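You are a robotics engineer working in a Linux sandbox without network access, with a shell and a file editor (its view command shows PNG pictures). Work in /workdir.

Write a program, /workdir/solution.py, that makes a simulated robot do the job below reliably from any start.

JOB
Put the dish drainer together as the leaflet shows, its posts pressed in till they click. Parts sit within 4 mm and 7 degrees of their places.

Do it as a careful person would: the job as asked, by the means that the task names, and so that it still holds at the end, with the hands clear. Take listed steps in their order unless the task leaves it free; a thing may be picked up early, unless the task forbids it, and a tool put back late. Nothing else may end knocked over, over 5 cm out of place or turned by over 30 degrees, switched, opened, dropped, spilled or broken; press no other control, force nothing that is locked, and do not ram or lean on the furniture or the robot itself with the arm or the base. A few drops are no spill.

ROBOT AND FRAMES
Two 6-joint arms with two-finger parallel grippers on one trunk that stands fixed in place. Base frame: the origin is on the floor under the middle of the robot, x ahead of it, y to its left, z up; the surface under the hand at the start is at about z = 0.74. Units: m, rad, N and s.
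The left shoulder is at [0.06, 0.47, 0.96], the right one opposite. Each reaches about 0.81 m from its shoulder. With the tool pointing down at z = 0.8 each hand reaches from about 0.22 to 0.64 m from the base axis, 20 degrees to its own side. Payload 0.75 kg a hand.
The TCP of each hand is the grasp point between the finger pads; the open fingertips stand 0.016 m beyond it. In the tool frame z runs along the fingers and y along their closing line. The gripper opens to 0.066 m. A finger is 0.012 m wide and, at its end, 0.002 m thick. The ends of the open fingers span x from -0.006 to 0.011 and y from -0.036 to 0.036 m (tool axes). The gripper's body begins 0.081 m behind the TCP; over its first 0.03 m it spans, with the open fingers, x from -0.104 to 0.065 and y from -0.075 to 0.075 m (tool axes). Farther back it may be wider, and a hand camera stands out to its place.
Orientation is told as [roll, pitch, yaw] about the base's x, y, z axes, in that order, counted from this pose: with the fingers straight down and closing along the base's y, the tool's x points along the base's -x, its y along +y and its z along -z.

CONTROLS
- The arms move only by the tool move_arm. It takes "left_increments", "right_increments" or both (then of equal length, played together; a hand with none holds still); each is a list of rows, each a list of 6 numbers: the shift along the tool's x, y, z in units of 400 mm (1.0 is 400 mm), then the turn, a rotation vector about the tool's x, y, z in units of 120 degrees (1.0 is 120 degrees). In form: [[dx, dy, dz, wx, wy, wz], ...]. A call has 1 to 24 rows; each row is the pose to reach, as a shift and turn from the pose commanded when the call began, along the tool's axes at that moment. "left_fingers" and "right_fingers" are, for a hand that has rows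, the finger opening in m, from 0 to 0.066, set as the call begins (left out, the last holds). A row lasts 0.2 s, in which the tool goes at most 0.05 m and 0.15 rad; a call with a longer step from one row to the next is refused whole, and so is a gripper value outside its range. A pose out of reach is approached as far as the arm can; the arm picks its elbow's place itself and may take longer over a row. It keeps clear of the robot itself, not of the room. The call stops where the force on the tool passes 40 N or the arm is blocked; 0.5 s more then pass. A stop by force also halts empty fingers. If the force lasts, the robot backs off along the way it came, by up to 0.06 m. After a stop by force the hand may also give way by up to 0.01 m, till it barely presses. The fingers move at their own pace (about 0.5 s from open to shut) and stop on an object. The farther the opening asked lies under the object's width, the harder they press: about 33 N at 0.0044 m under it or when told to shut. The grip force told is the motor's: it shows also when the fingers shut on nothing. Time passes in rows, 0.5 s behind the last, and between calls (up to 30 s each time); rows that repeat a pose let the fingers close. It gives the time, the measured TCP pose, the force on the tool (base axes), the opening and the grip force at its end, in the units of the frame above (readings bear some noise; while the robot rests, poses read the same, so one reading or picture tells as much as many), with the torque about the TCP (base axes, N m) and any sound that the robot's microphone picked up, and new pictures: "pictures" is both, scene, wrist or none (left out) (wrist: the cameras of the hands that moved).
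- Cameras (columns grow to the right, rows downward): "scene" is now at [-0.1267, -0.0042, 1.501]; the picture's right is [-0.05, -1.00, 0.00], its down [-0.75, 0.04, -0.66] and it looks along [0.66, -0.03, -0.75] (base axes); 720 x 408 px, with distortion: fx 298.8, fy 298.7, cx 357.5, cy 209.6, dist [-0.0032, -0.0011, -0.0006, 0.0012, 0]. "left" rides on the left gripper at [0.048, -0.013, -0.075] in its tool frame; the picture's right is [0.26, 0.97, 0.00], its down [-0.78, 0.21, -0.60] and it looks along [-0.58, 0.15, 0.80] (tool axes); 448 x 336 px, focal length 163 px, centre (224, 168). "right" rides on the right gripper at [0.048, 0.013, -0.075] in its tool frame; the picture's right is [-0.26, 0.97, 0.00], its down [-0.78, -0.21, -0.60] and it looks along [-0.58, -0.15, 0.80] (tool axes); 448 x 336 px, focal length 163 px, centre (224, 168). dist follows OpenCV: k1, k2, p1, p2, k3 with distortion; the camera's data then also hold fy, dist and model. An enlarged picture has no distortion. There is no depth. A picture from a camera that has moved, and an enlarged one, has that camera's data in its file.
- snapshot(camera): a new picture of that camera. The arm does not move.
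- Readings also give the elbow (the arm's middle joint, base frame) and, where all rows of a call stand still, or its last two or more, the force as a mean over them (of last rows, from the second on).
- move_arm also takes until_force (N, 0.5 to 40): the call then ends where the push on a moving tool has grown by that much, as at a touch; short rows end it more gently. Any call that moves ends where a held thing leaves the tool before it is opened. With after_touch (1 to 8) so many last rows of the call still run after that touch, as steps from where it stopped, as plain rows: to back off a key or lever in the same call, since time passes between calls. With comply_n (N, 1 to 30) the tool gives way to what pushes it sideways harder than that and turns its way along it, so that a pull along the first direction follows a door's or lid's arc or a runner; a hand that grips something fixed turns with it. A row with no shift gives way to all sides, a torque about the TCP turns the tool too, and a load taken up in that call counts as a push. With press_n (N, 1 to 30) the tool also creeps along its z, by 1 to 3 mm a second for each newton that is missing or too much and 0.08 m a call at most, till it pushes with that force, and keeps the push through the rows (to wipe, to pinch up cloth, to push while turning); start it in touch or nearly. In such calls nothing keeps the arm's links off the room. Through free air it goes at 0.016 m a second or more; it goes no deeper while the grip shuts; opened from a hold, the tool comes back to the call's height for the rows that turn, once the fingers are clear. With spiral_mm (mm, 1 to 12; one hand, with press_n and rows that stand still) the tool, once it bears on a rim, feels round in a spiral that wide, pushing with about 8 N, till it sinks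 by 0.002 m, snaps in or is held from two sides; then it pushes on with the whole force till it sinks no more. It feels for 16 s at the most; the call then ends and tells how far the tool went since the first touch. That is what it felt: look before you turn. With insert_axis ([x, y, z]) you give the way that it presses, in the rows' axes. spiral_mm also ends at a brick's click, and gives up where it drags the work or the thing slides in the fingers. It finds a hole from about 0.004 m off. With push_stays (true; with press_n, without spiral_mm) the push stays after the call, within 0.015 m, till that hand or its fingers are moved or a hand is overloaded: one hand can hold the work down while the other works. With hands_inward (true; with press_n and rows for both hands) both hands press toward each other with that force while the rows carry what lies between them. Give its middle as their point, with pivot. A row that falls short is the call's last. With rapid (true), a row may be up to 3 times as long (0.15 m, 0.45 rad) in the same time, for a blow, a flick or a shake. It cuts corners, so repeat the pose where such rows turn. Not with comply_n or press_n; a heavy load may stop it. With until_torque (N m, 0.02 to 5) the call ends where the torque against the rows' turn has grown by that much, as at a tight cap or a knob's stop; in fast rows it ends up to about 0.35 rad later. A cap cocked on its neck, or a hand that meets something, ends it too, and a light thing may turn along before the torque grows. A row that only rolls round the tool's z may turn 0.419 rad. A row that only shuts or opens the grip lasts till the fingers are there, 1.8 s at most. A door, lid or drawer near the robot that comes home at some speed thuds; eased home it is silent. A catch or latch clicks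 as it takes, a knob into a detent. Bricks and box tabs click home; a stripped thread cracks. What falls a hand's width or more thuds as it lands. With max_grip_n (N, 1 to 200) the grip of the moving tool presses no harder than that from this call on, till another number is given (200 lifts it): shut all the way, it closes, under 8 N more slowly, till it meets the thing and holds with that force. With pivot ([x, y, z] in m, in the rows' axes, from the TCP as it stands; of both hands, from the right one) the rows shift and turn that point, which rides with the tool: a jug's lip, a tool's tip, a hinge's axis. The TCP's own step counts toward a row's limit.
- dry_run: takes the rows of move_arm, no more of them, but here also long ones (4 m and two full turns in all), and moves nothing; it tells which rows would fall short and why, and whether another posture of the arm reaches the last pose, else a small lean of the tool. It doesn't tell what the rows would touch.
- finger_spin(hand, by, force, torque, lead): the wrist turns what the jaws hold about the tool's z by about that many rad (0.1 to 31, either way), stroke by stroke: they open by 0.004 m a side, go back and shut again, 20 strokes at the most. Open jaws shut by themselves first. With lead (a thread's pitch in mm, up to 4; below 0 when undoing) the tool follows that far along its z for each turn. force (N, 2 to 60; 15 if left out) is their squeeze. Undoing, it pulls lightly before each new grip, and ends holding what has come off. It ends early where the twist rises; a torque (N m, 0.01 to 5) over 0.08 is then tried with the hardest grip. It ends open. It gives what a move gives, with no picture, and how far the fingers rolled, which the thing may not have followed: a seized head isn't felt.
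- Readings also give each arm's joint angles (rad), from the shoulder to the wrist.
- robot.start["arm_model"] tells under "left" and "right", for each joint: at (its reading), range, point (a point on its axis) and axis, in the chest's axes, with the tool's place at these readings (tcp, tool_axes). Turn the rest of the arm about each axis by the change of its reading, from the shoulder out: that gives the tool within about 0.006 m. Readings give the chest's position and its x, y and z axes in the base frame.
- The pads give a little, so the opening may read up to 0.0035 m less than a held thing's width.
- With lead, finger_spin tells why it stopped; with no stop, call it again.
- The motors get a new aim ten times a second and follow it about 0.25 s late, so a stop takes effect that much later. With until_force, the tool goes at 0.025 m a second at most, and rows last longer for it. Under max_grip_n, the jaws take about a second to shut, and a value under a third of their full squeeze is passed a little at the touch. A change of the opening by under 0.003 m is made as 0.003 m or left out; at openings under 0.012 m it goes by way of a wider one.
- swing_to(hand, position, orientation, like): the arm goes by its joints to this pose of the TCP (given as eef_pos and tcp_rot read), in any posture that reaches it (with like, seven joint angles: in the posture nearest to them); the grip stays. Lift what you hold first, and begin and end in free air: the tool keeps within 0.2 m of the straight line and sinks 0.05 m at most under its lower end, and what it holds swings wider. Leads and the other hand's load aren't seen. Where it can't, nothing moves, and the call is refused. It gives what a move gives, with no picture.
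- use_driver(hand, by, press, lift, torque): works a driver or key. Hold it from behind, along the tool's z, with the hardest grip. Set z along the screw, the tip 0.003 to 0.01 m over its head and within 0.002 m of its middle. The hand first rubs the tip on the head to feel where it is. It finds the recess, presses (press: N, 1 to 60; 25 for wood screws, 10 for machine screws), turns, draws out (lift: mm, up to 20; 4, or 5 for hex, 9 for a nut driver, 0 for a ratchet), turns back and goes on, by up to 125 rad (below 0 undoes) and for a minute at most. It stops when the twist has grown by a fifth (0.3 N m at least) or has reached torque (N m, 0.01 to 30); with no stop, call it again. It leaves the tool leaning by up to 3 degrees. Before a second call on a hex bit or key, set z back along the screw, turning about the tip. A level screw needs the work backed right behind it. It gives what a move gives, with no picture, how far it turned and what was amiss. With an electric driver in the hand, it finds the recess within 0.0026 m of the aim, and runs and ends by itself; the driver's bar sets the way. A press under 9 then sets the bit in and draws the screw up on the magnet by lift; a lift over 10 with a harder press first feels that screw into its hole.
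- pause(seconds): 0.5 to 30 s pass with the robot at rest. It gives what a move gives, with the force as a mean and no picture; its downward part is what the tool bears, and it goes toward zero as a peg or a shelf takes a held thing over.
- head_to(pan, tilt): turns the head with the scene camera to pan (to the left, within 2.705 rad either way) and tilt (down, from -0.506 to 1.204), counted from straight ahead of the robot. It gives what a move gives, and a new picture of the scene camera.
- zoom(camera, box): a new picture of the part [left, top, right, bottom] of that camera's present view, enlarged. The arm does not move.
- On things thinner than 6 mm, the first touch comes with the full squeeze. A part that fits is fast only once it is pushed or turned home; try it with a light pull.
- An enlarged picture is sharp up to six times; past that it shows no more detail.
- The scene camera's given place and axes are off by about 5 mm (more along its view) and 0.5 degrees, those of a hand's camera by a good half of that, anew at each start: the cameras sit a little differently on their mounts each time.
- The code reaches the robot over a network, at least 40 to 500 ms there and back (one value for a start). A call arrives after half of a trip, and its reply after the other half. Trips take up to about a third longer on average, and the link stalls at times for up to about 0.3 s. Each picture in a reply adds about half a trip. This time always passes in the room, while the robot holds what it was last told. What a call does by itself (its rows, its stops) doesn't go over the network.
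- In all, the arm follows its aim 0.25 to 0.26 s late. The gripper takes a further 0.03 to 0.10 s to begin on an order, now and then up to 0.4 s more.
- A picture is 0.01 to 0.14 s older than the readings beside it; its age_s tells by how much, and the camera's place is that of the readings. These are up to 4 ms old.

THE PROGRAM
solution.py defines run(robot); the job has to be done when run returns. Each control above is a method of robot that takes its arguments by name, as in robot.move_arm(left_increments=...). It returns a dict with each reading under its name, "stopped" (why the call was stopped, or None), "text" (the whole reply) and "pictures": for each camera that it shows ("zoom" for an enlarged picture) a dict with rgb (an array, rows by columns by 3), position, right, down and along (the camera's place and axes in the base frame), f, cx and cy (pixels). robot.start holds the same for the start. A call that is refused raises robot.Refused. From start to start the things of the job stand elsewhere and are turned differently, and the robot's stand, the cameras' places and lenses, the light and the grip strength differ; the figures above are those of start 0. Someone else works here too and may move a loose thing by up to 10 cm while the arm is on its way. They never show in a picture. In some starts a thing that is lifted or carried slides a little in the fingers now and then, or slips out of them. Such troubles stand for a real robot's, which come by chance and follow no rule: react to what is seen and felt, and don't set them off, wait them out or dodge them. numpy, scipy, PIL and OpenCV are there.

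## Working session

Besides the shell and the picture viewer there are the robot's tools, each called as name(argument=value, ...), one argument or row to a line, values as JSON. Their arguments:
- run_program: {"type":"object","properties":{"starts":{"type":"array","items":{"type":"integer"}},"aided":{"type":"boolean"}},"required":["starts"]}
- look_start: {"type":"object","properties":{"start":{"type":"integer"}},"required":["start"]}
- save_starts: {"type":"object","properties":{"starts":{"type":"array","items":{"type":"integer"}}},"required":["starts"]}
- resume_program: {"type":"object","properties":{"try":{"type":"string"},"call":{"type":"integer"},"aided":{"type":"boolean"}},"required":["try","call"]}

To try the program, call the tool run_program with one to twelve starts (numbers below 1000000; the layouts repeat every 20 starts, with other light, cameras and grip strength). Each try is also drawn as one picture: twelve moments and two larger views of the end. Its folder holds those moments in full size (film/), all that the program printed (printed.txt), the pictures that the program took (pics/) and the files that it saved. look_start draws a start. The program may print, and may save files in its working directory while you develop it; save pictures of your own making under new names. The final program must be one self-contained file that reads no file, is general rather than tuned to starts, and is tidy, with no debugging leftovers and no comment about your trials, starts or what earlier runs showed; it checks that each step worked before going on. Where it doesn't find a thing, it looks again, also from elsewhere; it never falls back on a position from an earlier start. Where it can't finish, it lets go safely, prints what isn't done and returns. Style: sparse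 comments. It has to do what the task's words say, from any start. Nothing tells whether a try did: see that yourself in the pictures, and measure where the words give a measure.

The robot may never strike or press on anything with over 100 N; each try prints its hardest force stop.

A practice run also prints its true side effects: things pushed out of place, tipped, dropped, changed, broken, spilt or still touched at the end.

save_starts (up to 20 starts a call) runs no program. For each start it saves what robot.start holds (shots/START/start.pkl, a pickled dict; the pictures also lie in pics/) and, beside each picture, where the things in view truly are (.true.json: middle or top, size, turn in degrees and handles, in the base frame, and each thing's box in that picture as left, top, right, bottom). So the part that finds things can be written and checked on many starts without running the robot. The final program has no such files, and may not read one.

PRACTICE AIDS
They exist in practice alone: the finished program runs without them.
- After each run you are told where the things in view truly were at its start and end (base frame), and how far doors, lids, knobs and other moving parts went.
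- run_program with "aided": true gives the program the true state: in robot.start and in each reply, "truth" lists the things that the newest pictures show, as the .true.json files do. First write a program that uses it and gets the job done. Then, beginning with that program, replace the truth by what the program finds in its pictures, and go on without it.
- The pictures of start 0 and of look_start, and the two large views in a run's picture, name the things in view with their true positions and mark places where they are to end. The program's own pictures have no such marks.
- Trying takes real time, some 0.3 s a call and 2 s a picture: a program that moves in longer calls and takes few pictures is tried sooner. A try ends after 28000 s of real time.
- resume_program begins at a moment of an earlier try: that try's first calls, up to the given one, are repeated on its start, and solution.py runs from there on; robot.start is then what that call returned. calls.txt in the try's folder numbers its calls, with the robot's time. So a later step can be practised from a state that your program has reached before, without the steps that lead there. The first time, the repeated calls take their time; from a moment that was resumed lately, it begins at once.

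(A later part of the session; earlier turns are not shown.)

```bash
cd /workdir/dev; cat s7_job.py
```

```text
# ---------------------------------------------------------------- handling parts

class Handler(Finder):
    def views_of(self, arm, near, wide):
        return [self.zoom(arm.name, near, 0.012), self.zoom("scene", wide)]

    def grip_play(self, part, shift_mm, turn_deg):
        """A covariance for a held part that moves about the pads, by amounts along the tool's axes."""
        L = np.eye(6)
        L[:3, 3:] = np.cross(np.eye(3), self.foot(part) - part.grasp.pad).T
        return L @ np.diag(spread_of(shift_mm, turn_deg) ** 2) @ L.T

    def foot(self, part):
        return self.belief.value[part.name][:3, 3]

    def tool_for(self, part, seat, turn, height):
        return (along if seat.host else raised)(self.seat_pose(seat), height) @ turn @ inv(self.belief.value[part.name])

    def standing(self, part, seat):
        """How far the part is off the seat: sideways at its foot, in height, and in tilt."""
        D = inv(self.seat_pose(seat)) @ self.where(part)
        ends = part.shape.hull[part.shape.hull[:, 2] < 4 * MM] if part.shape.folds < 4 else np.zeros((1, 3))
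        side = min(norm((apply(D, ends) - apply(turn, ends))[:, :2]).max() for turn in part.shape.turns)
        return side, D[2, 3], tilt_of(D)

    def sits(self, part, seat, height=0.004):
        return (np.array(self.standing(part, seat)) < (0.004, height, 6.5 * DEG)).all()

    def level(self, host):
        """A seated host that a part has tipped falls back."""
        if host and host.seat:
            T = self.belief.value[host.name]
            self.belief.value[host.name] = flat(*T[:2, 3], host.seat.pose[2, 3], yaw_of(T))

    def follow_host(self, views, host):
        if host:
            self.level(host)
            slacks = [self.play(host, (0.5, 0.5, 0.1), (0, 0, 0.2)), self.play(host, (4, 4, 0.1), (0, 0, 2))]
            if host.seat:
                slacks.insert(1, self.play(host, 1, (3, 3, 1), np.zeros(3)))
            if not self.observe(views, host, *slacks):
                raise Trouble("the %s has been moved" % host.name, host)

    def approach(self, arm, part, grasp, hold):
        """Hovers before the part and measures it; False if it stands elsewhere than planned."""
        planned, host = self.hull(part), part.holder
        hover = along(self.where(part) @ hold, -BACK)
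        self.travel(arm, hover, 0.066 if Room(self, arm).clearance(hover, 0.066) > 0.012 else max(grasp.opening, 0.03), beside=part)
        views = self.views_of(arm, planned, np.vstack([planned, self.hull(host)]) if host else planned)
        self.follow_host(views[1:], host)
        if not self.observe(views, part, self.play(part, 1, 1), self.play(part, 5, 5)):
            raise Trouble("the %s is not where it was" % part.name, part)
        return norm(self.hull(part) - planned).max() < 0.012

    def withdraw(self, arm, grasp):
        self.relax(arm)
        self.grip(arm, grasp.opening, 3)
        self.anchor(arm)
        self.glide(arm, along(arm.pose, -BACK), grasp.pad, 0.02, 0.006)

    def take_hold(self, arm, part, grasp, hold):
        T, pad = self.where(part) @ hold, frame(grasp.pad)
        self.grip(arm, grasp.opening, 2)
        if self.glide(arm, along(T, -0.025), grasp.pad) or norm(arm.force) < 12:
            self.glide(arm, raised(T, 0.005 * grasp.touches), grasp.pad, 0.009, 0.002)
            if grasp.touches:
                self.sink(arm, T, grasp.pad)
        miss = arm.miss(T, grasp.pad)
        if norm(miss[:3]) < 5 * MM:
            self.grip(arm, 0.0, 5)
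        note("  grip %.1f" % (arm.width / MM), miss[:3] / MM, miss[3:] / DEG)  # DEV
        if not max(grasp.width - 4.5 * MM, 0.8 * MM) < arm.width < grasp.width + 3 * MM:
            self.withdraw(arm, grasp)
            raise Trouble("the hand did not get hold of the %s" % part.name, part)
        off = untwist(inv(arm.pose @ pad) @ T @ pad) * (1, 0, 1, 0, 1, 0)
        self.put(part, arm.pose @ pad @ twist(off) @ inv(hold @ pad), np.zeros(6), arm)
        part.grasp = grasp
        self.belief.loosen(part.name, self.grip_play(part, (1.2, 0.5, 1.2), 2.0))

    def release(self, part, seat):
        """Lets go of a part that is borne by the seat."""
        arm = part.holder
        self.put(part, self.seated(part, seat) if self.sits(part, seat, 0.008) else self.where(part), spread_of(1.5, 1.5), seat.host)
        part.seat = seat if seat.host else None
        self.withdraw(arm, part.grasp)
        if not self.confirm(part, arm) or (part.seat and not self.sits(part, seat, 0.008)):
            raise Trouble("the %s is not seen in its place" % part.name, part)
        note("PLACED", part.name, np.array(self.standing(part, seat)) / (MM, MM, DEG))  # DEV

    def comes_along(self, arm, seat):
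        """Whether the seat's host has been lifted off the table."""
        host, saved, before = seat.host, self.belief.snapshot(), self.seat_pose(seat)
        views = self.views_of(arm, apply(before, corners(mm(-70, -70, 0), mm(70, 70, 25))), self.hull(host))
        seen = self.observe(views, host, self.play(host, (2, 2, 6), (2, 2, 1), seat.pose[:3, 3]))
        moved = gap(before, self.seat_pose(seat))
        note("  host moved", moved[:3] / MM, moved[3:] / DEG)  # DEV
        self.belief.restore(saved)
        return not seen or moved[2] > 4.5 * MM

    def draw_out(self, part):
        """Lifts the part out of its seat in short steps, and puts it back if it binds there."""
        arm, seat, foot = part.holder, part.seat, self.foot(part)
        self.relax(arm)
        start, axis = arm.pose, self.seat_pose(seat)[:3, 2]
        drag, checks = 5.5, [0.012, seat.depth + 0.006]
        for _ in range(20 + int(seat.depth / 0.002)):
            miss = arm.miss(start, foot)
            height = -miss[:3] @ axis
            note("  draw h %.1f" % (height / MM), miss[:2] / MM, miss[3:] / DEG, arm.force, arm.lead * 1e3)  # DEV
            if height > checks[0] or (-arm.force[2] > drag and height > 0.005):
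                if self.comes_along(arm, seat):
                    break
                drag, checks = max(drag, 1 - arm.force[2]), [h for h in checks if h > height]
                if not checks:
                    part.seat = None
                    return
            wish = 0.6 * miss
            wish[:3] += axis * (0.6 * height + 0.004)
            if self.nudge(arm, arm.step_for(wish, foot), 2):
                break
        self.sink(arm, start, foot)
        self.release(part, seat)
        raise Trouble("the %s binds in its seat" % part.name, part)

    def look_at_seat(self, part, seat):
        arm = part.holder
        near = np.vstack([self.hull(part), apply(self.seat_pose(seat), corners(mm(-45, -55, 15), mm(45, 55, 15)))])
        views = self.views_of(arm, near, near) + [self.zoom(self.other(arm).name, near)]
        self.follow_host(views, seat.host)
        if not self.observe(views, part, self.grip_play(part, (0.5, 0.2, 0.5), 1.0), self.grip_play(part, (4, 0.5, 4), (5, 8, 5)),
                            self.grip_play(part, (6, 0.5, 6), (12, 20, 8))):
            raise Trouble("the %s is not seen in the hand" % part.name, part)
        note("  standing", np.array(self.standing(part, seat)) / (MM, MM, DEG))  # DEV

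    def examine(self, part):
        """Finds how a held part lies in the fingers, trying its turns about their closing line."""
        arm, held, pad = part.holder, self.belief.value[part.name], frame(part.grasp.pad)
        around = apply(arm.pose, part.grasp.pad + corners(-0.08 * np.ones(3), 0.08 * np.ones(3)))
        views, fits = self.views_of(arm, around, around), []
        for lean in np.arange(-80, 81, 20) * DEG:
            self.belief.value[part.name] = pad @ twist(np.r_[0, 0, 0, lean * EY]) @ inv(pad) @ held
            fit = self.match(views, part, self.grip_play(part, (6, 0.5, 6), (6, 9, 6)), 3000)
            fits.append((fit.support * (fit.count > 20) - 0.03 * abs(lean), self.belief.value[part.name], fit))
        note("  examine", ["%.2f" % f[0] for f in fits])  # DEV
        support, self.belief.value[part.name], fit = max(fits, key=lambda f: f[0])
        if support < part.shape.trust:
            self.belief.value[part.name] = held
            raise Trouble("the %s is not seen in the hand" % part.name, part)
        fit.accept()

    def feed(self, part, seat, turn):
        """Lowers the part onto its seat's mouth, steering its foot; True once it has sunk in."""
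        arm, borne = part.holder, 0
        span = 0.0 if part.shape.folds > 2 else norm(part.shape.feet[:, :2]).max()
        steer = spread_of(0.3, (4, 4, 0.3 * MM / max(span, 0.003) / DEG))
        for k in range(30):
            foot = self.foot(part)
            miss = arm.miss(self.tool_for(part, seat, turn, seat.depth), foot)
            over, off, bears = -miss[2], norm(miss[:2]) + span * abs(miss[5]), arm.force[2] > 4.5
            note("  feed over %.1f off %.1f" % (over / MM, off / MM), miss[:2] / MM, miss[3:] / DEG, arm.force, arm.lead * 1e3)  # DEV
            if over < -0.0045:
                return True
            borne += bears
            if borne > 9:
                break
            if bears and borne == 3:
                self.look_at_seat(part, seat)
                continue
            step = (1.0 if bears else 0.45) * arm.step_for(miss * (1, 1, 0, 1, 1, 1), foot, steer * (1, 1, 20, 1, 1, 1), (2e-3, 1e-5, 1e-5, 0.02, 0.02, 0.02))
            if not bears and (over < 0 or off < 1.2 * MM + 0.25 * over + 0.1 * MM * k):
                step += arm.step_for(np.r_[-1.5 * MM * EZ, 0, 0, 0], foot)
            if self.nudge(arm, step, 2):
                break
        return False

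    def sink(self, arm, T, point, short=-0.003):
        """Lowers the tool's `point` till it is borne, which should be with the tool at T, or is only `short` above."""
        self.relax(arm)
        for _ in range(int(norm(arm.miss(T, point)[:3]) / 0.005) + 8):
            miss = arm.miss(T, point)
            note("  sink h %.1f" % (-miss[2] / MM), miss[:2] / MM, miss[3:] / DEG, arm.force)  # DEV
            if arm.force[2] > (4.5 if -miss[2] < 0.004 else 9) or -miss[2] < short:
                break
            wish = 0.4 * miss
            wish[2] = np.clip(0.6 * miss[2], -0.008, -0.002)
            if self.nudge(arm, arm.step_for(wish, point), 2):
                break

    def press(self, arm, point, clicks):
        """Pushes the tool's `point` straight down till a further click is heard or the fingers slide."""
        top = start = apply(arm.pose, point)
        for _ in range(16):
            here = apply(arm.pose, point)
            note("  press", (here - top) / MM, arm.force, arm.lead * 1e3)  # DEV
            if self.clicks > clicks or arm.force[2] > 33 or start[2] - here[2] > 0.004 or norm(here - top) > 0.008:
                break
            if arm.force[2] < 4:
                start = here
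            sideways = 0.4 * arm.force[:2] * (arm.force[2] > 4) - 600 * (here - top)[:2]
            if self.push(arm, point, np.r_[sideways, -4]):
                break
        return self.clicks > clicks

    def insert(self, part, seat, turn, click):
        """Puts the held part into the seat; a post is pressed home if `click`, and else left loose."""
        arm, clicks = part.holder, self.clicks
        self.travel(arm, self.tool_for(part, seat, turn, seat.depth + 0.018), beside=seat.host)
        for _ in range(4):
            self.look_at_seat(part, seat)
            T = self.tool_for(part, seat, turn, seat.depth + 0.008)
            if norm(gap(arm.pose, T)[3:]) > 10 * DEG:
                raise Trouble("the %s has turned in the fingers" % part.name)
            self.glide(arm, T, self.foot(part), 0.008, 0.002)
            if not seat.depth:
                break
            if self.feed(part, seat, turn):
                self.look_at_seat(part, seat)
                if self.sits(part, seat, seat.depth - 0.003):
                    break
            self.relax(arm)
            self.glide(arm, raised(arm.pose, 0.014), self.foot(part))
        else:
            raise Trouble("the %s does not go in" % part.name, part)
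        self.level(seat.host)
        seated = self.tool_for(part, seat, turn, 0.0)
        if click:
            self.sink(arm, seated, self.foot(part), 0.002)
            self.press(arm, self.foot(part), clicks)
        elif part.shape.pokes and seat.host:
            self.glide(arm, raised(seated, 0.005), self.foot(part), 0.003, 0.002)
        else:
            self.sink(arm, seated, self.foot(part))
        part.clicked = self.clicks > clicks
        self.release(part, seat)

    def poke(self, post):
        """Presses a post that stands loose in its socket home from above."""
        arms, shape, clicks = list(self.arms.values()), post.shape, self.clicks
        access = Access(arms, Room(self, None, [post]), shape, shape.pokes, self.where(post), 0.01)
        while True:
            a, f, s = np.unravel_index(access.cost.argmin(), access.cost.shape)
            if np.isinf(access.cost[a, f, s]):
                raise Trouble("no hand reaches the head of the %s" % post.name)
            if access.checked(f, s):
                break
        arm, grasp, hold = arms[a], shape.pokes[f], shape.turns[s] @ shape.pokes[f].pose
        note("POKE", post.name, arm.name, access.cost[a, f, s], f)  # DEV
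        self.park(self.other(arm))
        if self.approach(arm, post, grasp, hold):
            T = self.where(post) @ hold
            self.grip(arm, grasp.opening, 5)
            self.glide(arm, raised(T, 0.007), grasp.pad, 0.012, 0.0015)
            self.sink(arm, T, grasp.pad)
            post.clicked = self.press(arm, grasp.pad, clicks)
            self.relax(arm)
            self.glide(arm, along(raised(arm.pose, 0.01), -0.03), grasp.pad, 0.015, 0.006)


# ---------------------------------------------------------------- the job

class Job(Handler):
    def __init__(self, robot):
        super().__init__(robot)
        self.base = self.add("base", Base())
        self.hoop_board, self.post_board = self.add("hoop board", HoopBoard()), self.add("post board", PostBoard())
        self.cup, self.dish = self.add("cutlery cup", Cup()), self.add("sponge dish", Dish())
        self.racks = {}
        hoops = self.stock("hoop", Hoop(), [Seat(self.hoop_board, *p, 10, 26) for p in HoopBoard.HOOPS])
        dividers = self.stock("divider", Divider(), [Seat(self.post_board, *p, 10, 17) for p in PostBoard.DIVIDERS])
        posts = self.stock("post", Post(), [Seat(self.post_board, *p, 12, 16) for p in PostBoard.POSTS])
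        self.steps = [
            (hoops, [Seat(self.base, *p, Base.FLOOR, 18) for p in Base.HOOPS]),
            ([self.dish], [Seat(self.base, *Base.PEGS, Base.FLOOR, 12)]),
            ([self.cup], [Seat(self.base, *Base.WELL, Base.FLOOR, 14)]),
            (dividers, [Seat(self.cup, 0, y, 4, 76) for y in Cup.SLOTS]),
            (posts, [Seat(self.base, *p, 11, 13) for p in Base.POSTS])]
        self.places = {part: seats for parts, seats in self.steps for part in parts}

    def add(self, name, shape):
        thing = Thing(name, shape)
        self.belief.put(name, np.eye(4), np.zeros(6))
        self.things.append(thing)
        return thing

    def stock(self, name, shape, seats):
        parts = [self.add("%s %d" % (name, k + 1), shape) for k in range(len(seats))]
        for part, seat in zip(parts, seats):
            part.holder, part.seat, self.racks[part] = seat.host, seat, seats
            self.belief.put(part.name, seat.pose, spread_of((0.7, 0.7, 0.3), 1.0))
        return parts

    def survey(self):
        arms = list(self.arms.values())
        for arm in arms:
            self.anchor(arm)
        self.send({arm: arm.rows(self.joint_line(arm, arm.q, arm.joints(self.parking(arm))[0])) for arm in arms}, width=0.066)
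        self.scene = View(self.take(self.robot.head_to(pan=0.0, tilt=0.95))["pictures"]["scene"])
        views = self.overview()
        for thing in (self.base, self.cup, self.post_board, self.dish, self.hoop_board):
            self.locate(thing, views)
        self.earlier = views + [self.scene]
        for thing in self.things:
            thing.first = self.hull(thing) if thing.known else None
        if not self.base.known:
            self.search(self.base)
        self.fence()
        for arm in arms:
            self.calibrate(arm)
            self.park(arm)

    def fence(self):
        """Keeps the hands off the wall on the left and off the leaflet behind the base."""
        left = self.arms["left"]
        if self.hoop_board.known:
            left.wall = max(left.wall, self.hull(self.hoop_board)[:, 1].max() + 0.07)
        far, y = self.hull(self.base)[:, 0].max() + 0.015, self.where(self.base)[1, 3]
        self.keep_out = [solid([(far + d + 0.42 * z, y + s, TABLE + z) for d in (0, 0.3) for s in (-0.2, 0.35) for z in (0, 0.28)])]

    def calibrate(self, arm):
        """Learns the arm's joint offsets from pictures of the base taken in different postures."""
        self.calibrate_fingers(arm)
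        for k, (yaw, lean, side) in enumerate(((0, 0, 0), (-60, 25, 0), (60, 20, -50), (0, 25, 40))):
            base = self.where(self.base)
            way = base[:3, 3] - arm.chain.shoulder
            out = np.arctan2(way[1], way[0])
            tip = out + side * DEG * arm.out
            R = rot(lean * DEG * np.array([np.sin(tip), -np.cos(tip), 0])) @ rot((out + yaw * DEG * arm.out) * EZ) @ DOWN
            gaze = R @ unit((-0.33, 0, 1))
            height = 0.19 if k == 0 else 0.15
            T = frame(base[:3, 3] + gaze * (height + 0.05) / gaze[2] - R @ arm.mount[:3, 3], R)
            T[2, 3] = TABLE + height
            while np.isinf(arm.comfort(T)[1]) and norm(T[:2, 3] - arm.chain.shoulder[:2]) > 0.3:
                T[:2, 3] -= 0.01 * unit(T[:2, 3] - arm.chain.shoulder[:2])
            while Room(self, arm).clearance(T, 0.066) < 0.035 and T[2, 3] < 1.0:
                T = raised(T, 0.01)
            if np.isfinite(arm.comfort(T)[1]):
                self.travel(arm, T, margin=0.035)
                self.observe([self.zoom(arm.name, self.hull(self.base))], self.base, self.play(self.base, (0.2, 0.2, 0), 0))

    def park(self, arm):
        """Takes the hand aside, to where its camera sees the base from the side."""
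        x, y, z = self.where(self.base)[:3, 3]
        T = self.aimed(arm, np.array([min(x - 0.08, 0.38), np.clip(y + arm.out * 0.36, -0.42, 0.42), 1.03]), np.array([x, y, z + 0.03]))
        self.go(arm, self.parking(arm) if T is None else T)

    def vacant(self, part, seats):
        return [s for s in seats if not any(t.seat is s for t in self.things if t is not part)]

    def done(self, part):
        return part.known and part.seat in self.places[part] and (part.clicked if part.shape.pokes else self.sits(part, part.seat))

    def levels(self, part, P):
        """The height of the free surface, of the table or the post board, over each of the table's points P; zero where there is none."""
        view, room = self.zoom("scene", P, 0.0), Room(self, None, [part])

        def colours(points):
            return view.logs()[tuple(view.project(points).clip(0, (view.w - 1, view.h - 1)).astype(int).T[::-1])]

        def depth(body):
            return (body[:, :3] @ (P + 5 * MM * EZ).T + body[:, 3:]).max(0)
        tint = colours(P) - np.median(colours(apply(self.where(self.base), frame_edges(176, 121, 0)[:, :3])), 0)
        screened = hidden(view.pose[:3, 3], P - 0.004 * EX, [Trunk.plate] + placed(self.where(part), [part.shape.envelope]))
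        bare = screened | ((tint.mean(1) > -0.55) & (np.ptp(tint, axis=1) < 0.25))
        level = TABLE * (bare & (np.min([depth(body) for body in room.flats], 0) > 0.002))
        level[depth(*placed(self.where(self.post_board), self.post_board.shape.flats)) < 0] = TABLE + 0.01
        return level * (cKDTree(room.cloud[room.cloud[:, 2] < TABLE + 0.12, :2]).query(P[:, :2])[0] > 0.005)

    def spots(self, part, ways):
        """Open places for the part in each of these ways of lying, turned every way: near the middle and near the part."""
        if not ways:
            return []
        grid = np.insert(np.mgrid[0.19:0.64:0.005, -0.56:0.56:0.005], 2, TABLE, 0).transpose(1, 2, 0)
        P = grid.reshape(-1, 3)
        level, spots = self.levels(part, P), []
        central = np.max([norm(P - arm.chain.shoulder) for arm in self.arms.values()], 0)
        for way in ways:
            rest, period = part.shape.resting(rot(np.array(way) * DEG), 0.0)
            for yaw in yaw_of(self.where(self.base)) + np.arange(0, period - 0.1, np.pi / 4):
                T, patch = flat(0, 0, 0, yaw) @ rest, np.zeros((41, 41), np.uint8)
                cv2.fillConvexPoly(patch, cv2.convexHull(np.round(20 + apply(T, part.shape.hull)[:, 1::-1] / 0.005).astype(np.int32)), 1)
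                patch, plane = cv2.dilate(patch, np.ones((3, 3), np.uint8)), level.reshape(grid.shape[:2])
                low, high = (op(plane, patch, borderValue=0).ravel() for op in (cv2.erode, cv2.dilate))
                free = (low > 0) & (low == high)
                for order in (central, central, norm(P - self.where(part)[:3, 3])):
                    if free.any():
                        k = np.where(free, order, np.inf).argmin()
                        spots.append(Seat(None, *(np.r_[P[k, :2], level[k]] + T[:3, 3]) / MM, 0, T[:3, :3]))
                        free &= norm(P - P[k]) > 0.04
        return spots

    def stages(self, part, lying=False):
        """Where the part can stand, or also lie, for a while."""
        seats = self.vacant(part, self.racks.get(part, []) + (self.places[part] if part.shape.pokes else []))
        return seats + self.spots(part, ([] if part in self.racks else [(0, 0, 0)]) + (part.shape.falls if lying else []))

    def next_move(self, part, seat):
        move = self.plan(part, [seat])
        for lying, dear in ((False, 2.5), (True, 14)):
            if move.cost > dear:
                move = self.plan(part, [seat], self.stages(part, lying))
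        return move

    def fetch(self, parts, seat):
        for part in parts:
            move = self.next_move(part, seat)
            if move.arm:
                break
        else:
            raise Trouble("no hand can bring the %s to its place" % part.name)
        arm, shape, clicks = move.arm, part.shape, self.clicks
        grasp = shape.grasps[move.grasp]
        hold = move.start @ grasp.pose
        note("FETCH", part.name, arm.name, "%.2f lean %.0f" % (move.cost, np.arccos(-(self.where(part) @ hold)[2, 2]) / DEG), grasp.pose[:3, 3] / MM)  # DEV
        self.park(self.other(arm))
        if not self.approach(arm, part, grasp, hold) or self.done(part):
            return
        try:
            self.take_hold(arm, part, grasp, hold)
            if shape.pokes and self.clicks > clicks:
                part.clicked = True
                return self.release(part, part.seat)
            if part.seat:
                self.draw_out(part)
        except Trouble:
            self.rating(arm, shape)[move.grasp] += 0.5
            raise
        self.glide(arm, raised(arm.pose, 0.012), self.foot(part), 0.012, 0.004)

    def deliver(self, part, move, seat=None):
        """Puts the held part into its seat, or somewhere to be gripped anew."""
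        note("DELIVER", part.name, "%.2f" % move.cost, move.stop is seat)  # DEV
        if not move.arm:
            raise Trouble("the %s cannot be brought to its place" % part.name, part)
        self.park(self.other(move.arm))
        self.insert(part, move.stop, move.turn, click=bool(part.shape.pokes) and move.stop is seat and not part.grasp.touches)

    def put_by(self, part):
        move = self.plan(part, self.stages(part))
        self.deliver(part, move if move.arm else self.plan(part, self.stages(part, lying=True)))

    def advance(self, parts, seats):
        """One move towards filling the step's farthest open seat."""
        for part in filter(None, map(self.held, self.arms.values())):
            if part not in parts:
                return self.put_by(part)
        source = self.seat_pose(self.racks.get(parts[0], seats)[0])[:3, 3]
        shoulder = min((arm.chain.shoulder for arm in self.arms.values()), key=lambda p: norm(p - source))
        seat = max((s for s in seats if not any(p.seat is s and self.done(p) for p in parts)),
                   key=lambda s: norm(self.seat_pose(s)[:3, 3] - shoulder))
        todo = sorted((p for p in parts if not self.done(p)),
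                      key=lambda p: (not isinstance(p.holder, Arm), p.seat is not seat, norm(self.where(p)[:3, 3] - self.where(self.base)[:3, 3])))
        part = todo[0]
        if isinstance(part.holder, Arm):
            self.deliver(part, self.next_move(part, seat), seat)
        elif part.shape.pokes and part.seat is seat and self.sits(part, seat, 0.006):
            self.poke(part)
        else:
            self.fetch(todo[:1] if part.seat is seat else todo, seat)

    def recover(self, thing):
        """Finds a thing again: where it was, in a seat nearby, or anywhere on the table."""
        if thing.known and (self.confirm(thing) or self.look_closer(thing)):
            return
        last = self.where(thing)
        seats = [seat for seat in self.vacant(thing, self.racks.get(thing, []) + self.places.get(thing, [])) if seat.host.known]
        for seat in seats:
            if norm(self.seat_pose(seat)[:2, 3] - last[:2, 3]) < 0.015:
                self.put(thing, self.seat_pose(seat), spread_of((1, 1, 3), 2), seat.host)
                thing.seat = seat
                if self.confirm(thing) or self.look_closer(thing):
                    return
        self.put(thing, last, spread_of(5, 5))
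        thing.known, thing.clicked, thing.seat = False, False, None
        self.search(thing)
        for seat in seats:
            if self.sits(thing, seat, 0.008):
                self.put(thing, self.seated(thing, seat), spread_of(1.5, 1.5), seat.host)
                thing.seat = seat
                self.confirm(thing)
        note("FOUND", thing.name, self.hull(thing).mean(0) / MM, "tilt %.0f" % (tilt_of(self.where(thing)) / DEG), bool(thing.seat))  # DEV

    def regroup(self, doubted):
        """Takes the hands aside and checks the doubted things and all that stands free."""
        for arm in self.arms.values():
            self.go(arm, self.parking(arm), 0.04)
        for thing in self.things:
            if thing.holder is None or thing in doubted:
                self.examine(thing) if isinstance(thing.holder, Arm) else self.recover(thing)

    def assemble(self):
        if not self.base.known:  # DEV
            self.survey()
        doubted, troubles, most, checked = [t for t in self.things if not t.known], 0, 0, False
        for _ in range(120):
            try:
                if doubted:
                    self.regroup(doubted)
                    doubted = []
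                done = [part for part in self.places if self.done(part)]
                if len(done) > most:
                    troubles, most = 0, len(done)
                if len(done) < len(self.places):
                    checkpoint(self)  # DEV
                    checked = False
                    self.advance(*next(step for step in self.steps if not all(part in done for part in step[0])))
                elif checked:
                    return
                else:
                    doubted, checked = done, True
            except Trouble as trouble:
                note("TROUBLE", trouble)  # DEV
                doubted, troubles = doubted + [trouble.thing], troubles + 1
                if troubles > 6:
                    raise
        raise Trouble("the job takes too many moves")

    def set_down(self, part):
        """Leaves a held part in a free place, or else lowers it till it is borne."""
        arm = part.holder
        try:
            self.put_by(part)
        except Trouble:
            if part.holder is arm:
                self.sink(arm, raised(arm.pose, TABLE - self.hull(part)[:, 2].min()), self.foot(part))
                self.lose(part)
                self.withdraw(arm, part.grasp)

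    def stand_down(self):
        for arm in self.arms.values():
            try:
                if self.held(arm):
                    self.set_down(self.held(arm))
                self.go(arm, self.parking(arm), 0.04)
            except (Trouble, self.robot.Refused) as trouble:
                print("The %s hand stays where it is: %s." % (arm.name, trouble))

    def work(self):
        try:
            self.assemble()
        except (Trouble, self.robot.Refused) as trouble:
            print("Stopped: %s." % trouble)
        self.stand_down()
        left = [part.name for part in self.places if not self.done(part)]
        print("Not done: %s." % ", ".join(left) if left else "The dish drainer is put together.")


def run(robot):
    Job(robot).work()
```

```bash
cd /workdir/dev; cat s1_core.py
```

```text
import copy
from collections import namedtuple

import numpy as np
import cv2
from scipy.linalg import block_diag
from scipy.spatial import ConvexHull, cKDTree
from scipy.spatial.transform import Rotation

MM = 0.001
DEG = np.pi / 180
TABLE = 0.74
EX, EY, EZ = np.eye(3)
DOWN = np.diag([-1.0, 1.0, -1.0])
RNG = np.random.default_rng(0)


# ---------------------------------------------------------------- geometry

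def rot(v):
    return cv2.Rodrigues(np.asarray(v, float))[0]


def rotvec(R):
    return Rotation.from_matrix(R).as_rotvec()


def frame(p=(0, 0, 0), R=None):
    T = np.eye(4)
    T[:3, 3] = p
    if R is not None:
        T[:3, :3] = R
    return T


def flat(x, y, z, yaw=0.0):
    return frame((x, y, z), rot((0, 0, yaw)))


def inv(T):
    return frame(-T[:3, :3].T @ T[:3, 3], T[:3, :3].T)


def apply(T, P):
    return np.asarray(P, float) @ T[:3, :3].T + T[:3, 3]


def apply_each(frames, p):
    return frames[..., :3, :3] @ p + frames[..., :3, 3]


def twist(x):
    return frame(x[:3], rot(x[3:6]))


def untwist(T):
    return np.r_[T[:3, 3], rotvec(T[:3, :3])]


def nudged(T, x):
    """T shifted and turned about its own origin, along the outer frame's axes."""
    return frame(T[:3, 3] + x[:3], rot(x[3:6]) @ T[:3, :3])


def gap(A, B):
    """The nudge that takes A to B."""
    return np.r_[B[:3, 3] - A[:3, 3], rotvec(B[:3, :3] @ A[:3, :3].T)]


def raised(T, dz):
    return frame(T[:3, 3] + dz * EZ, T[:3, :3])


def along(T, dz):
    return T @ frame(dz * EZ)


def norm(v):
    return np.linalg.norm(v, axis=-1)


def unit(v):
    v = np.asarray(v, float)
    return v / np.maximum(norm(v), 1e-12)[..., None]


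def wrap(a):
    return (a + np.pi) % (2 * np.pi) - np.pi


def yaw_of(T):
    return np.arctan2(T[1, 0] - T[0, 1], T[0, 0] + T[1, 1])


def tilt_of(T):
    return np.arccos(np.clip(T[2, 2], -1, 1))


def corners(lo, hi):
    return np.array([(x, y, z) for x in (lo[0], hi[0]) for y in (lo[1], hi[1]) for z in (lo[2], hi[2])], float)


def solid(points):
    """A convex body as rows (n, d) with n.p + d <= 0 inside."""
    return np.unique(ConvexHull(points).equations.round(7), axis=0)


def box(lo, hi):
    return solid(corners(lo, hi))


def prism(x, y, r, z0, z1):
    a = np.arange(8) * np.pi / 4
    return solid([(x + r * np.cos(t), y + r * np.sin(t), z) for t in a for z in (z0, z1)])


def placed(T, solids):
    back = inv(T)
    return [s @ back for s in solids]


def distance(P, solids):
    """The least distance of the points from the bodies (a little short near corners)."""
    return min((s[:, :3] @ P.T + s[:, 3:]).max(0).min() for s in solids) if len(P) and solids else 1.0


def hidden(eye, P, solids):
    out = np.zeros(len(P), bool)
    D = P - eye
    length = norm(D)
    for s in solids:
        rate = D @ s[:, :3].T
        rate[np.abs(rate) < 1e-12] = 1e-12
        t = -(s[:, :3] @ eye + s[:, 3]) / rate
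        enter = np.where(rate < 0, t, 0).max(1).clip(0)
        leave = np.where(rate > 0, t, 1).min(1).clip(None, 1)
        out |= (leave - enter) * length > 0.8 * MM
    return out


# ---------------------------------------------------------------- edges
# A row holds a point, its tangent, its outward side, the picture channel that
# shows it, and the sign of that channel's outward change (0: either).

ANY, LIGHT, TEAL, YELLOW, WOOD = range(5)


def edge_rows(P, T, out, channel, sign):
    E = np.zeros((len(P), 11))
    E[:, :3], E[:, 3:6], E[:, 6:9], E[:, 9], E[:, 10] = P, T, out, channel, sign
    return E


def line(a, b, step=3 * MM):
    a, b = np.array(a, float), np.array(b, float)
    n = max(1, int(round(norm(b - a) / step)))
    return a + np.outer((np.arange(n) + 0.5) / n, b - a), np.tile(unit(b - a), (n, 1))


def arc(centre, r, u=EX, v=EY, a0=0.0, a1=2 * np.pi, n=12):
    a = a0 + (a1 - a0) * (np.arange(n) + 0.5) / n
    c, s = np.cos(a)[:, None], np.sin(a)[:, None]
    return centre + r * (c * u + s * v), c * v - s * u


def segment(a, b, out, channel=ANY, sign=0, step=3 * MM):
    return edge_rows(*line(a, b, step), out, channel, sign)


def ring(centre, r, channel=ANY, sign=0, u=EX, v=EY, n=12):
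    P, T = arc(np.array(centre, float), r, u, v, n=n)
    return edge_rows(P, T, (P - centre) / r, channel, sign)


def tube(curve, r, eye, channel=ANY, sign=0):
    C, T = curve
    side = unit(np.cross(T, C - eye))
    r = np.reshape(r, (-1, 1))
    return np.vstack([edge_rows(C + s * r * side, T, s * side, channel, sign) for s in (1, -1)])


def ball(centre, r, eye, channel=ANY, sign=0, n=20):
    d = unit(centre - eye)
    u = unit(np.cross(d, EZ + 0.01 * EX))
    return ring(centre, r, channel, sign, u, np.cross(d, u), n)


# ---------------------------------------------------------------- pictures

class View:
    BINS = 16

    def __init__(self, picture):
        self.rgb = np.asarray(picture["rgb"])
        self.h, self.w = self.rgb.shape[:2]
        self.f = picture["f"]
        self.centre = np.array([picture["cx"], picture["cy"]]) - 0.5
        axes = np.array([picture[k] for k in ("right", "down", "along")], float).T
        self.told = frame(picture["position"], Rotation.from_matrix(axes).as_matrix())
        self.pose = self.told
        self.mask, self.cache = None, {}

    def masked(self, mask):
        """The same view with its edges kept only under the mask."""
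        view = copy.copy(self)
        view.mask, view.cache = cv2.GaussianBlur(mask.astype(np.float32), (0, 0), 1), {}
        return view

    def changes(self, earlier):
        """Where the picture differs from the first to show that part, among earlier ones taken from the same place."""
        changed, left = np.zeros((self.h, self.w), bool), np.ones((self.h, self.w), bool)
        pixels = np.mgrid[:self.h, :self.w][::-1].reshape(2, -1).T
        for old in earlier:
            uv = old.pixels(self.rays(pixels) @ self.pose[:3, :3] @ self.told[:3, :3].T @ old.told[:3, :3]).reshape(self.h, self.w, 2)
            shared, scale = old.inside(uv), self.f / old.f
            if (shared & left).any():
                reach = np.ones((5, 5), np.uint8)
                low, high = (cv2.remap(op(old.logs(), reach), uv.astype(np.float32), None, cv2.INTER_LINEAR) for op in (cv2.erode, cv2.dilate))
                now = cv2.GaussianBlur(self.logs(), (0, 0), 0.6 * scale)
                now -= np.median((now - (low + high) / 2)[shared], 0)
                changed |= shared & left & (np.maximum(low - now, now - high).max(2) > 0.07)
                left &= ~shared
        return changed

    def pixels(self, P):
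        """Pixels of points given in the camera's frame."""
        return self.centre + self.f * P[..., :2] / np.maximum(P[..., 2:], 0.005)

    def project(self, P):
        return self.pixels(apply(inv(self.pose), P))

    def rays(self, uv):
        xy = (np.atleast_2d(uv) - self.centre) / self.f
        return np.c_[xy, np.ones(len(xy))] @ self.pose[:3, :3].T

    def on_level(self, uv, z):
        d = self.rays(uv)
        return self.pose[:3, 3] + d * ((z - self.pose[2, 3]) / d[:, 2])[:, None]

    def inside(self, uv, margin=2):
        return ((uv > margin) & (uv < np.array([self.w, self.h]) - 1 - margin)).all(-1)

    def logs(self):
        if "logs" not in self.cache:
            self.cache["logs"] = np.log(cv2.GaussianBlur(self.rgb.astype(np.float32), (0, 0), 0.7) + 12)
        return self.cache["logs"]

    def channel(self, which):
        r, g, b = cv2.split(self.logs())
        if which == LIGHT:
            return np.exp((r + g + b) / 3)
        if which == TEAL:
            return np.clip((g + b) / 2 - r, -0.1, 0.7)
        if which == WOOD:
            return np.clip(r - b, -0.25, 1.2)
        return np.clip((r + g) / 2 - b, 0.2, 1.6)

    def slope(self, which):
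        if ("slope", which) not in self.cache:
            if which == ANY:
                g = self.slope(LIGHT)
                for other in (0.7 * self.slope(TEAL), 0.7 * self.slope(YELLOW)):
                    g = np.where((norm(other) > norm(g))[..., None], other, g)
            else:
                plane = self.channel(which)
                g = np.dstack([cv2.Sobel(plane, -1, 1, 0), cv2.Sobel(plane, -1, 0, 1)]) / 8
                if which == LIGHT:
                    g /= cv2.GaussianBlur(plane, (0, 0), 4)[..., None]
                if self.mask is not None:
                    g *= self.mask[..., None]
            self.cache["slope", which] = g
        return self.cache["slope", which]

    def response(self, which, spread):
        """Edge evidence by direction, widened by `spread` pixels; maps shrink as it grows."""
        if ("raw", which) not in self.cache:
            g = self.slope(which)
            size = norm(g) + 1e-6
            weight = size ** 2 / (size ** 2 + 0.035 ** 2)
            maps = []
            for k in range(self.BINS):
                a = 2 * np.pi * k / self.BINS
                c = (g[..., 0] * np.float32(np.cos(a)) + g[..., 1] * np.float32(np.sin(a))) / size
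                c = np.square(c if which == ANY else np.maximum(c, 0))
                maps.append(cv2.convertScaleAbs(np.square(np.square(c)) * weight, alpha=127))
            self.cache["raw", which] = maps
        if (which, spread) not in self.cache:
            shrink = max(1, spread // 2)
            maps = []
            for m in self.cache["raw", which]:
                if spread > 1:
                    m = cv2.dilate(cv2.blur(m, (2, 2)), np.ones((spread | 1, spread | 1), np.uint8))[::shrink, ::shrink]
                maps.append(cv2.GaussianBlur(m, (0, 0), 0.6 * spread / shrink))
            maps = np.array(maps)
            maps = maps.astype(np.int8) - np.round(0.6 * maps.mean(0)).astype(np.int8)
            self.cache[which, spread] = np.pad(maps, ((0, 0), (1, 1), (1, 1))), shrink
        return self.cache[which, spread]


class Sight:
    """The visible edges of one thing in one view; `place(x)` is the thing in the camera's frame."""

    def __init__(self, view, edges, place, blockers=(), weight=1.0):
        self.view, self.edges, self.place, self.blockers, self.weight = view, edges, place, blockers, weight

    def prepare(self, x):
        T = self.place(x)
        E = self.edges(inv(T)[:3, 3])
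        P = apply(T, E[:, :3])
        uv = self.view.pixels(P)
        keep = (P[:, 2] > 0.02) & self.view.inside(uv)
        keep[keep] = ~hidden(np.zeros(3), P[keep], self.blockers)
        E, P, uv = E[keep], P[keep], uv[keep]
        tangent = self.view.pixels(P + 1e-4 * E[:, 3:6] @ T[:3, :3].T) - uv
        out = self.view.pixels(P + 1e-4 * E[:, 6:9] @ T[:3, :3].T) - uv
        n = unit(tangent)[:, ::-1] * (1, -1)
        n *= np.where((n * out).sum(1) * np.where(E[:, 10] < 0, -1, 1) < 0, -1, 1)[:, None]
        keep = norm(tangent) * P[:, 2] / self.view.f > 0.12e-4
        self.E, self.uv, self.normal, self.depth = E[keep], uv[keep], n[keep], P[keep, 2]
        return len(self.E)

    def shares(self):
        """Weights by which points that fall together in the picture count once."""
        cells = np.round(self.uv * self.depth.mean() / self.view.f / 0.004).astype(int) @ (1, 10000)
        _, index, counts = np.unique(cells, return_inverse=True, return_counts=True)
        return 1 / counts[index]

    def jacobian(self, x, steps):
        J = np.zeros((len(self.E), 2, len(x)))
        for k in np.flatnonzero(steps):
            y = x.copy()
            y[k] += 0.01 * steps[k]
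            J[:, :, k] = 100 * (self.view.pixels(apply(self.place(y), self.E[:, :3])) - self.uv)
        return J

    def evidence(self, uv, spread, rows=slice(None)):
        """Summed response for each set of pixels in uv (sets, points, 2)."""
        total = np.zeros(len(uv))
        normal, channel = self.normal[rows], self.E[rows, 9]
        k = np.round(np.arctan2(normal[:, 1], normal[:, 0]) * View.BINS / (2 * np.pi)).astype(int) % View.BINS
        for which in np.unique(channel):
            maps, shrink = self.view.response(int(which), spread)
            m = channel == which
            ij = (uv[:, m] / shrink + 1.5).astype(int)
            total += maps[k[m], ij[..., 1].clip(0, maps.shape[1] - 1), ij[..., 0].clip(0, maps.shape[2] - 1)].sum(1)
        return total / 127

    def offsets(self, reach):
        """For each point the distance along its normal to the picture's edge, and how clear that edge is."""
        d = np.arange(-reach - 1, reach + 1.1, 0.5)
        at = (self.uv[:, None] + d[None, :, None] * self.normal[:, None]).astype(np.float32)
        rise = np.zeros(at.shape[:2])
        for which in np.unique(self.E[:, 9]):
            m = self.E[:, 9] == which
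            g = cv2.remap(self.view.slope(int(which)), at[m], None, cv2.INTER_CUBIC)
            r = (g * self.normal[m, None]).sum(2)
            r = np.abs(r) if which == ANY else np.maximum(r, 0)
            rise[m] = r * (r / (norm(g) + 1e-6)) ** 2
        mid, before, after = rise[:, 1:-1], rise[:, :-2], rise[:, 2:]
        clear = mid ** 2 / (mid ** 2 + 0.03 ** 2)
        merit = (mid >= before) * (mid > after) * np.sqrt(mid) * np.exp(-(d[1:-1] / reach) ** 2)
        i, j = np.arange(len(mid)), merit.argmax(1)
        bend = np.minimum(before[i, j] - 2 * mid[i, j] + after[i, j], -1e-9)
        fine = np.clip(0.25 * (before[i, j] - after[i, j]) / bend, -0.25, 0.25)
        return d[1:-1][j] + fine, clear[i, j] * (merit[i, j] > 0)


class Fit:
    """Finds the x (prior: zero mean, deviations sigma) that lays the sights' edges on the pictures."""

    def __init__(self, sights, sigma, x=None):
        self.sights = sights
        self.sigma = np.array(sigma, float)
        self.x = np.zeros(len(self.sigma)) if x is None else np.array(x, float)
        self.cov = np.diag(self.sigma ** 2)
        self.support, self.count, self.merit = 0.0, 0, 0.0

    def seen(self):
        return [s for s in self.sights if s.prepare(self.x)]

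    def find(self, tries=1500):
        sights = self.seen()
        if sights:
            doubt = np.median(np.concatenate([norm(norm(s.jacobian(self.x, self.sigma))) for s in sights]))
            self.search([s for s in (16, 8, 4) if s < 0.7 * doubt] + [2], tries).refine()
        return self

    def search(self, spreads, tries):
        scale = np.where(self.sigma > 0, self.sigma, 1)
        root = np.diag((self.sigma > 0) * 1.0)
        for spread in spreads:
            sights = self.seen()
            count = sum(len(s.E) for s in sights)
            if not count:
                break
            rows = slice(None, None, 1 + count // 260)
            J = [s.jacobian(self.x, self.sigma)[rows] for s in sights]
            points = sum(len(j) * s.weight for j, s in zip(J, sights))
            motion = sum(j.reshape(-1, len(scale)).T @ j.reshape(-1, len(scale)) for j in J) / sum(map(len, J))
            local = np.linalg.cholesky(np.linalg.inv(motion / spread ** 2 + 2 * np.eye(len(scale)))) * (self.sigma > 0)[:, None]
            if spread != spreads[0]:
                root = 1.5 * local

            def score(Z):
                total = sum(s.weight * s.evidence(s.uv[rows] + (Z @ j.reshape(-1, len(scale)).T).reshape(len(Z), -1, 2),
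                                                  spread, rows) for s, j in zip(sights, J))
                return total / points - 0.004 * ((Z + self.x / scale) ** 2).sum(1)

            Z = RNG.normal(size=(tries if spread == spreads[0] else 300, len(scale))) @ root.T
            Z[0] = 0
            S = score(Z)
            for keep, size in ((40, 1.0), (30, 0.8), (20, 0.6), (10, 0.45), (6, 0.3), (4, 0.2)):
                best = np.argsort(-S)[:keep]
                new = Z[RNG.choice(best, 300)] + size * RNG.normal(size=(300, len(scale))) @ local.T
                Z, S = np.vstack([Z[best], new]), np.r_[S[best], score(new)]
            self.x = self.x + Z[S.argmax()] * self.sigma
        return self

    def refine(self, reaches=(4, 3, 2, 2, 1.5)):
        scale = np.where(self.sigma > 0, self.sigma, 1)
        for reach in reaches:
            sights = self.seen()
            if not sights:
                self.support = self.merit = 0.0
                break
            A = np.vstack([(s.jacobian(self.x, self.sigma) * s.normal[:, :, None]).sum(1) for s in sights])
            found = [s.offsets(reach) for s in sights]
            d, clear = (np.concatenate(c) for c in zip(*found))
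            trust = np.concatenate([s.weight / (1 + (0.25 * MM * s.view.f / s.depth) ** 2) for s in sights])
            z = np.zeros(len(scale))
            for _ in range(5):
                w = trust * clear / (1 + ((d - A @ z) / (0.35 * reach)) ** 2) ** 2
                H = A.T @ (A * w[:, None]) + np.eye(len(z))
                z = np.linalg.solve(H, A.T @ (w * d) - self.x / scale)
            self.x = self.x + z * self.sigma
            self.cov = np.linalg.inv(H) * np.outer(self.sigma, self.sigma)
            hits = clear * (np.abs(d - A @ z) < 1.2)
            self.support, self.count = hits.mean(), len(hits)
            self.merit = (hits - 0.35) @ np.concatenate([s.shares() for s in sights])
        return self
```

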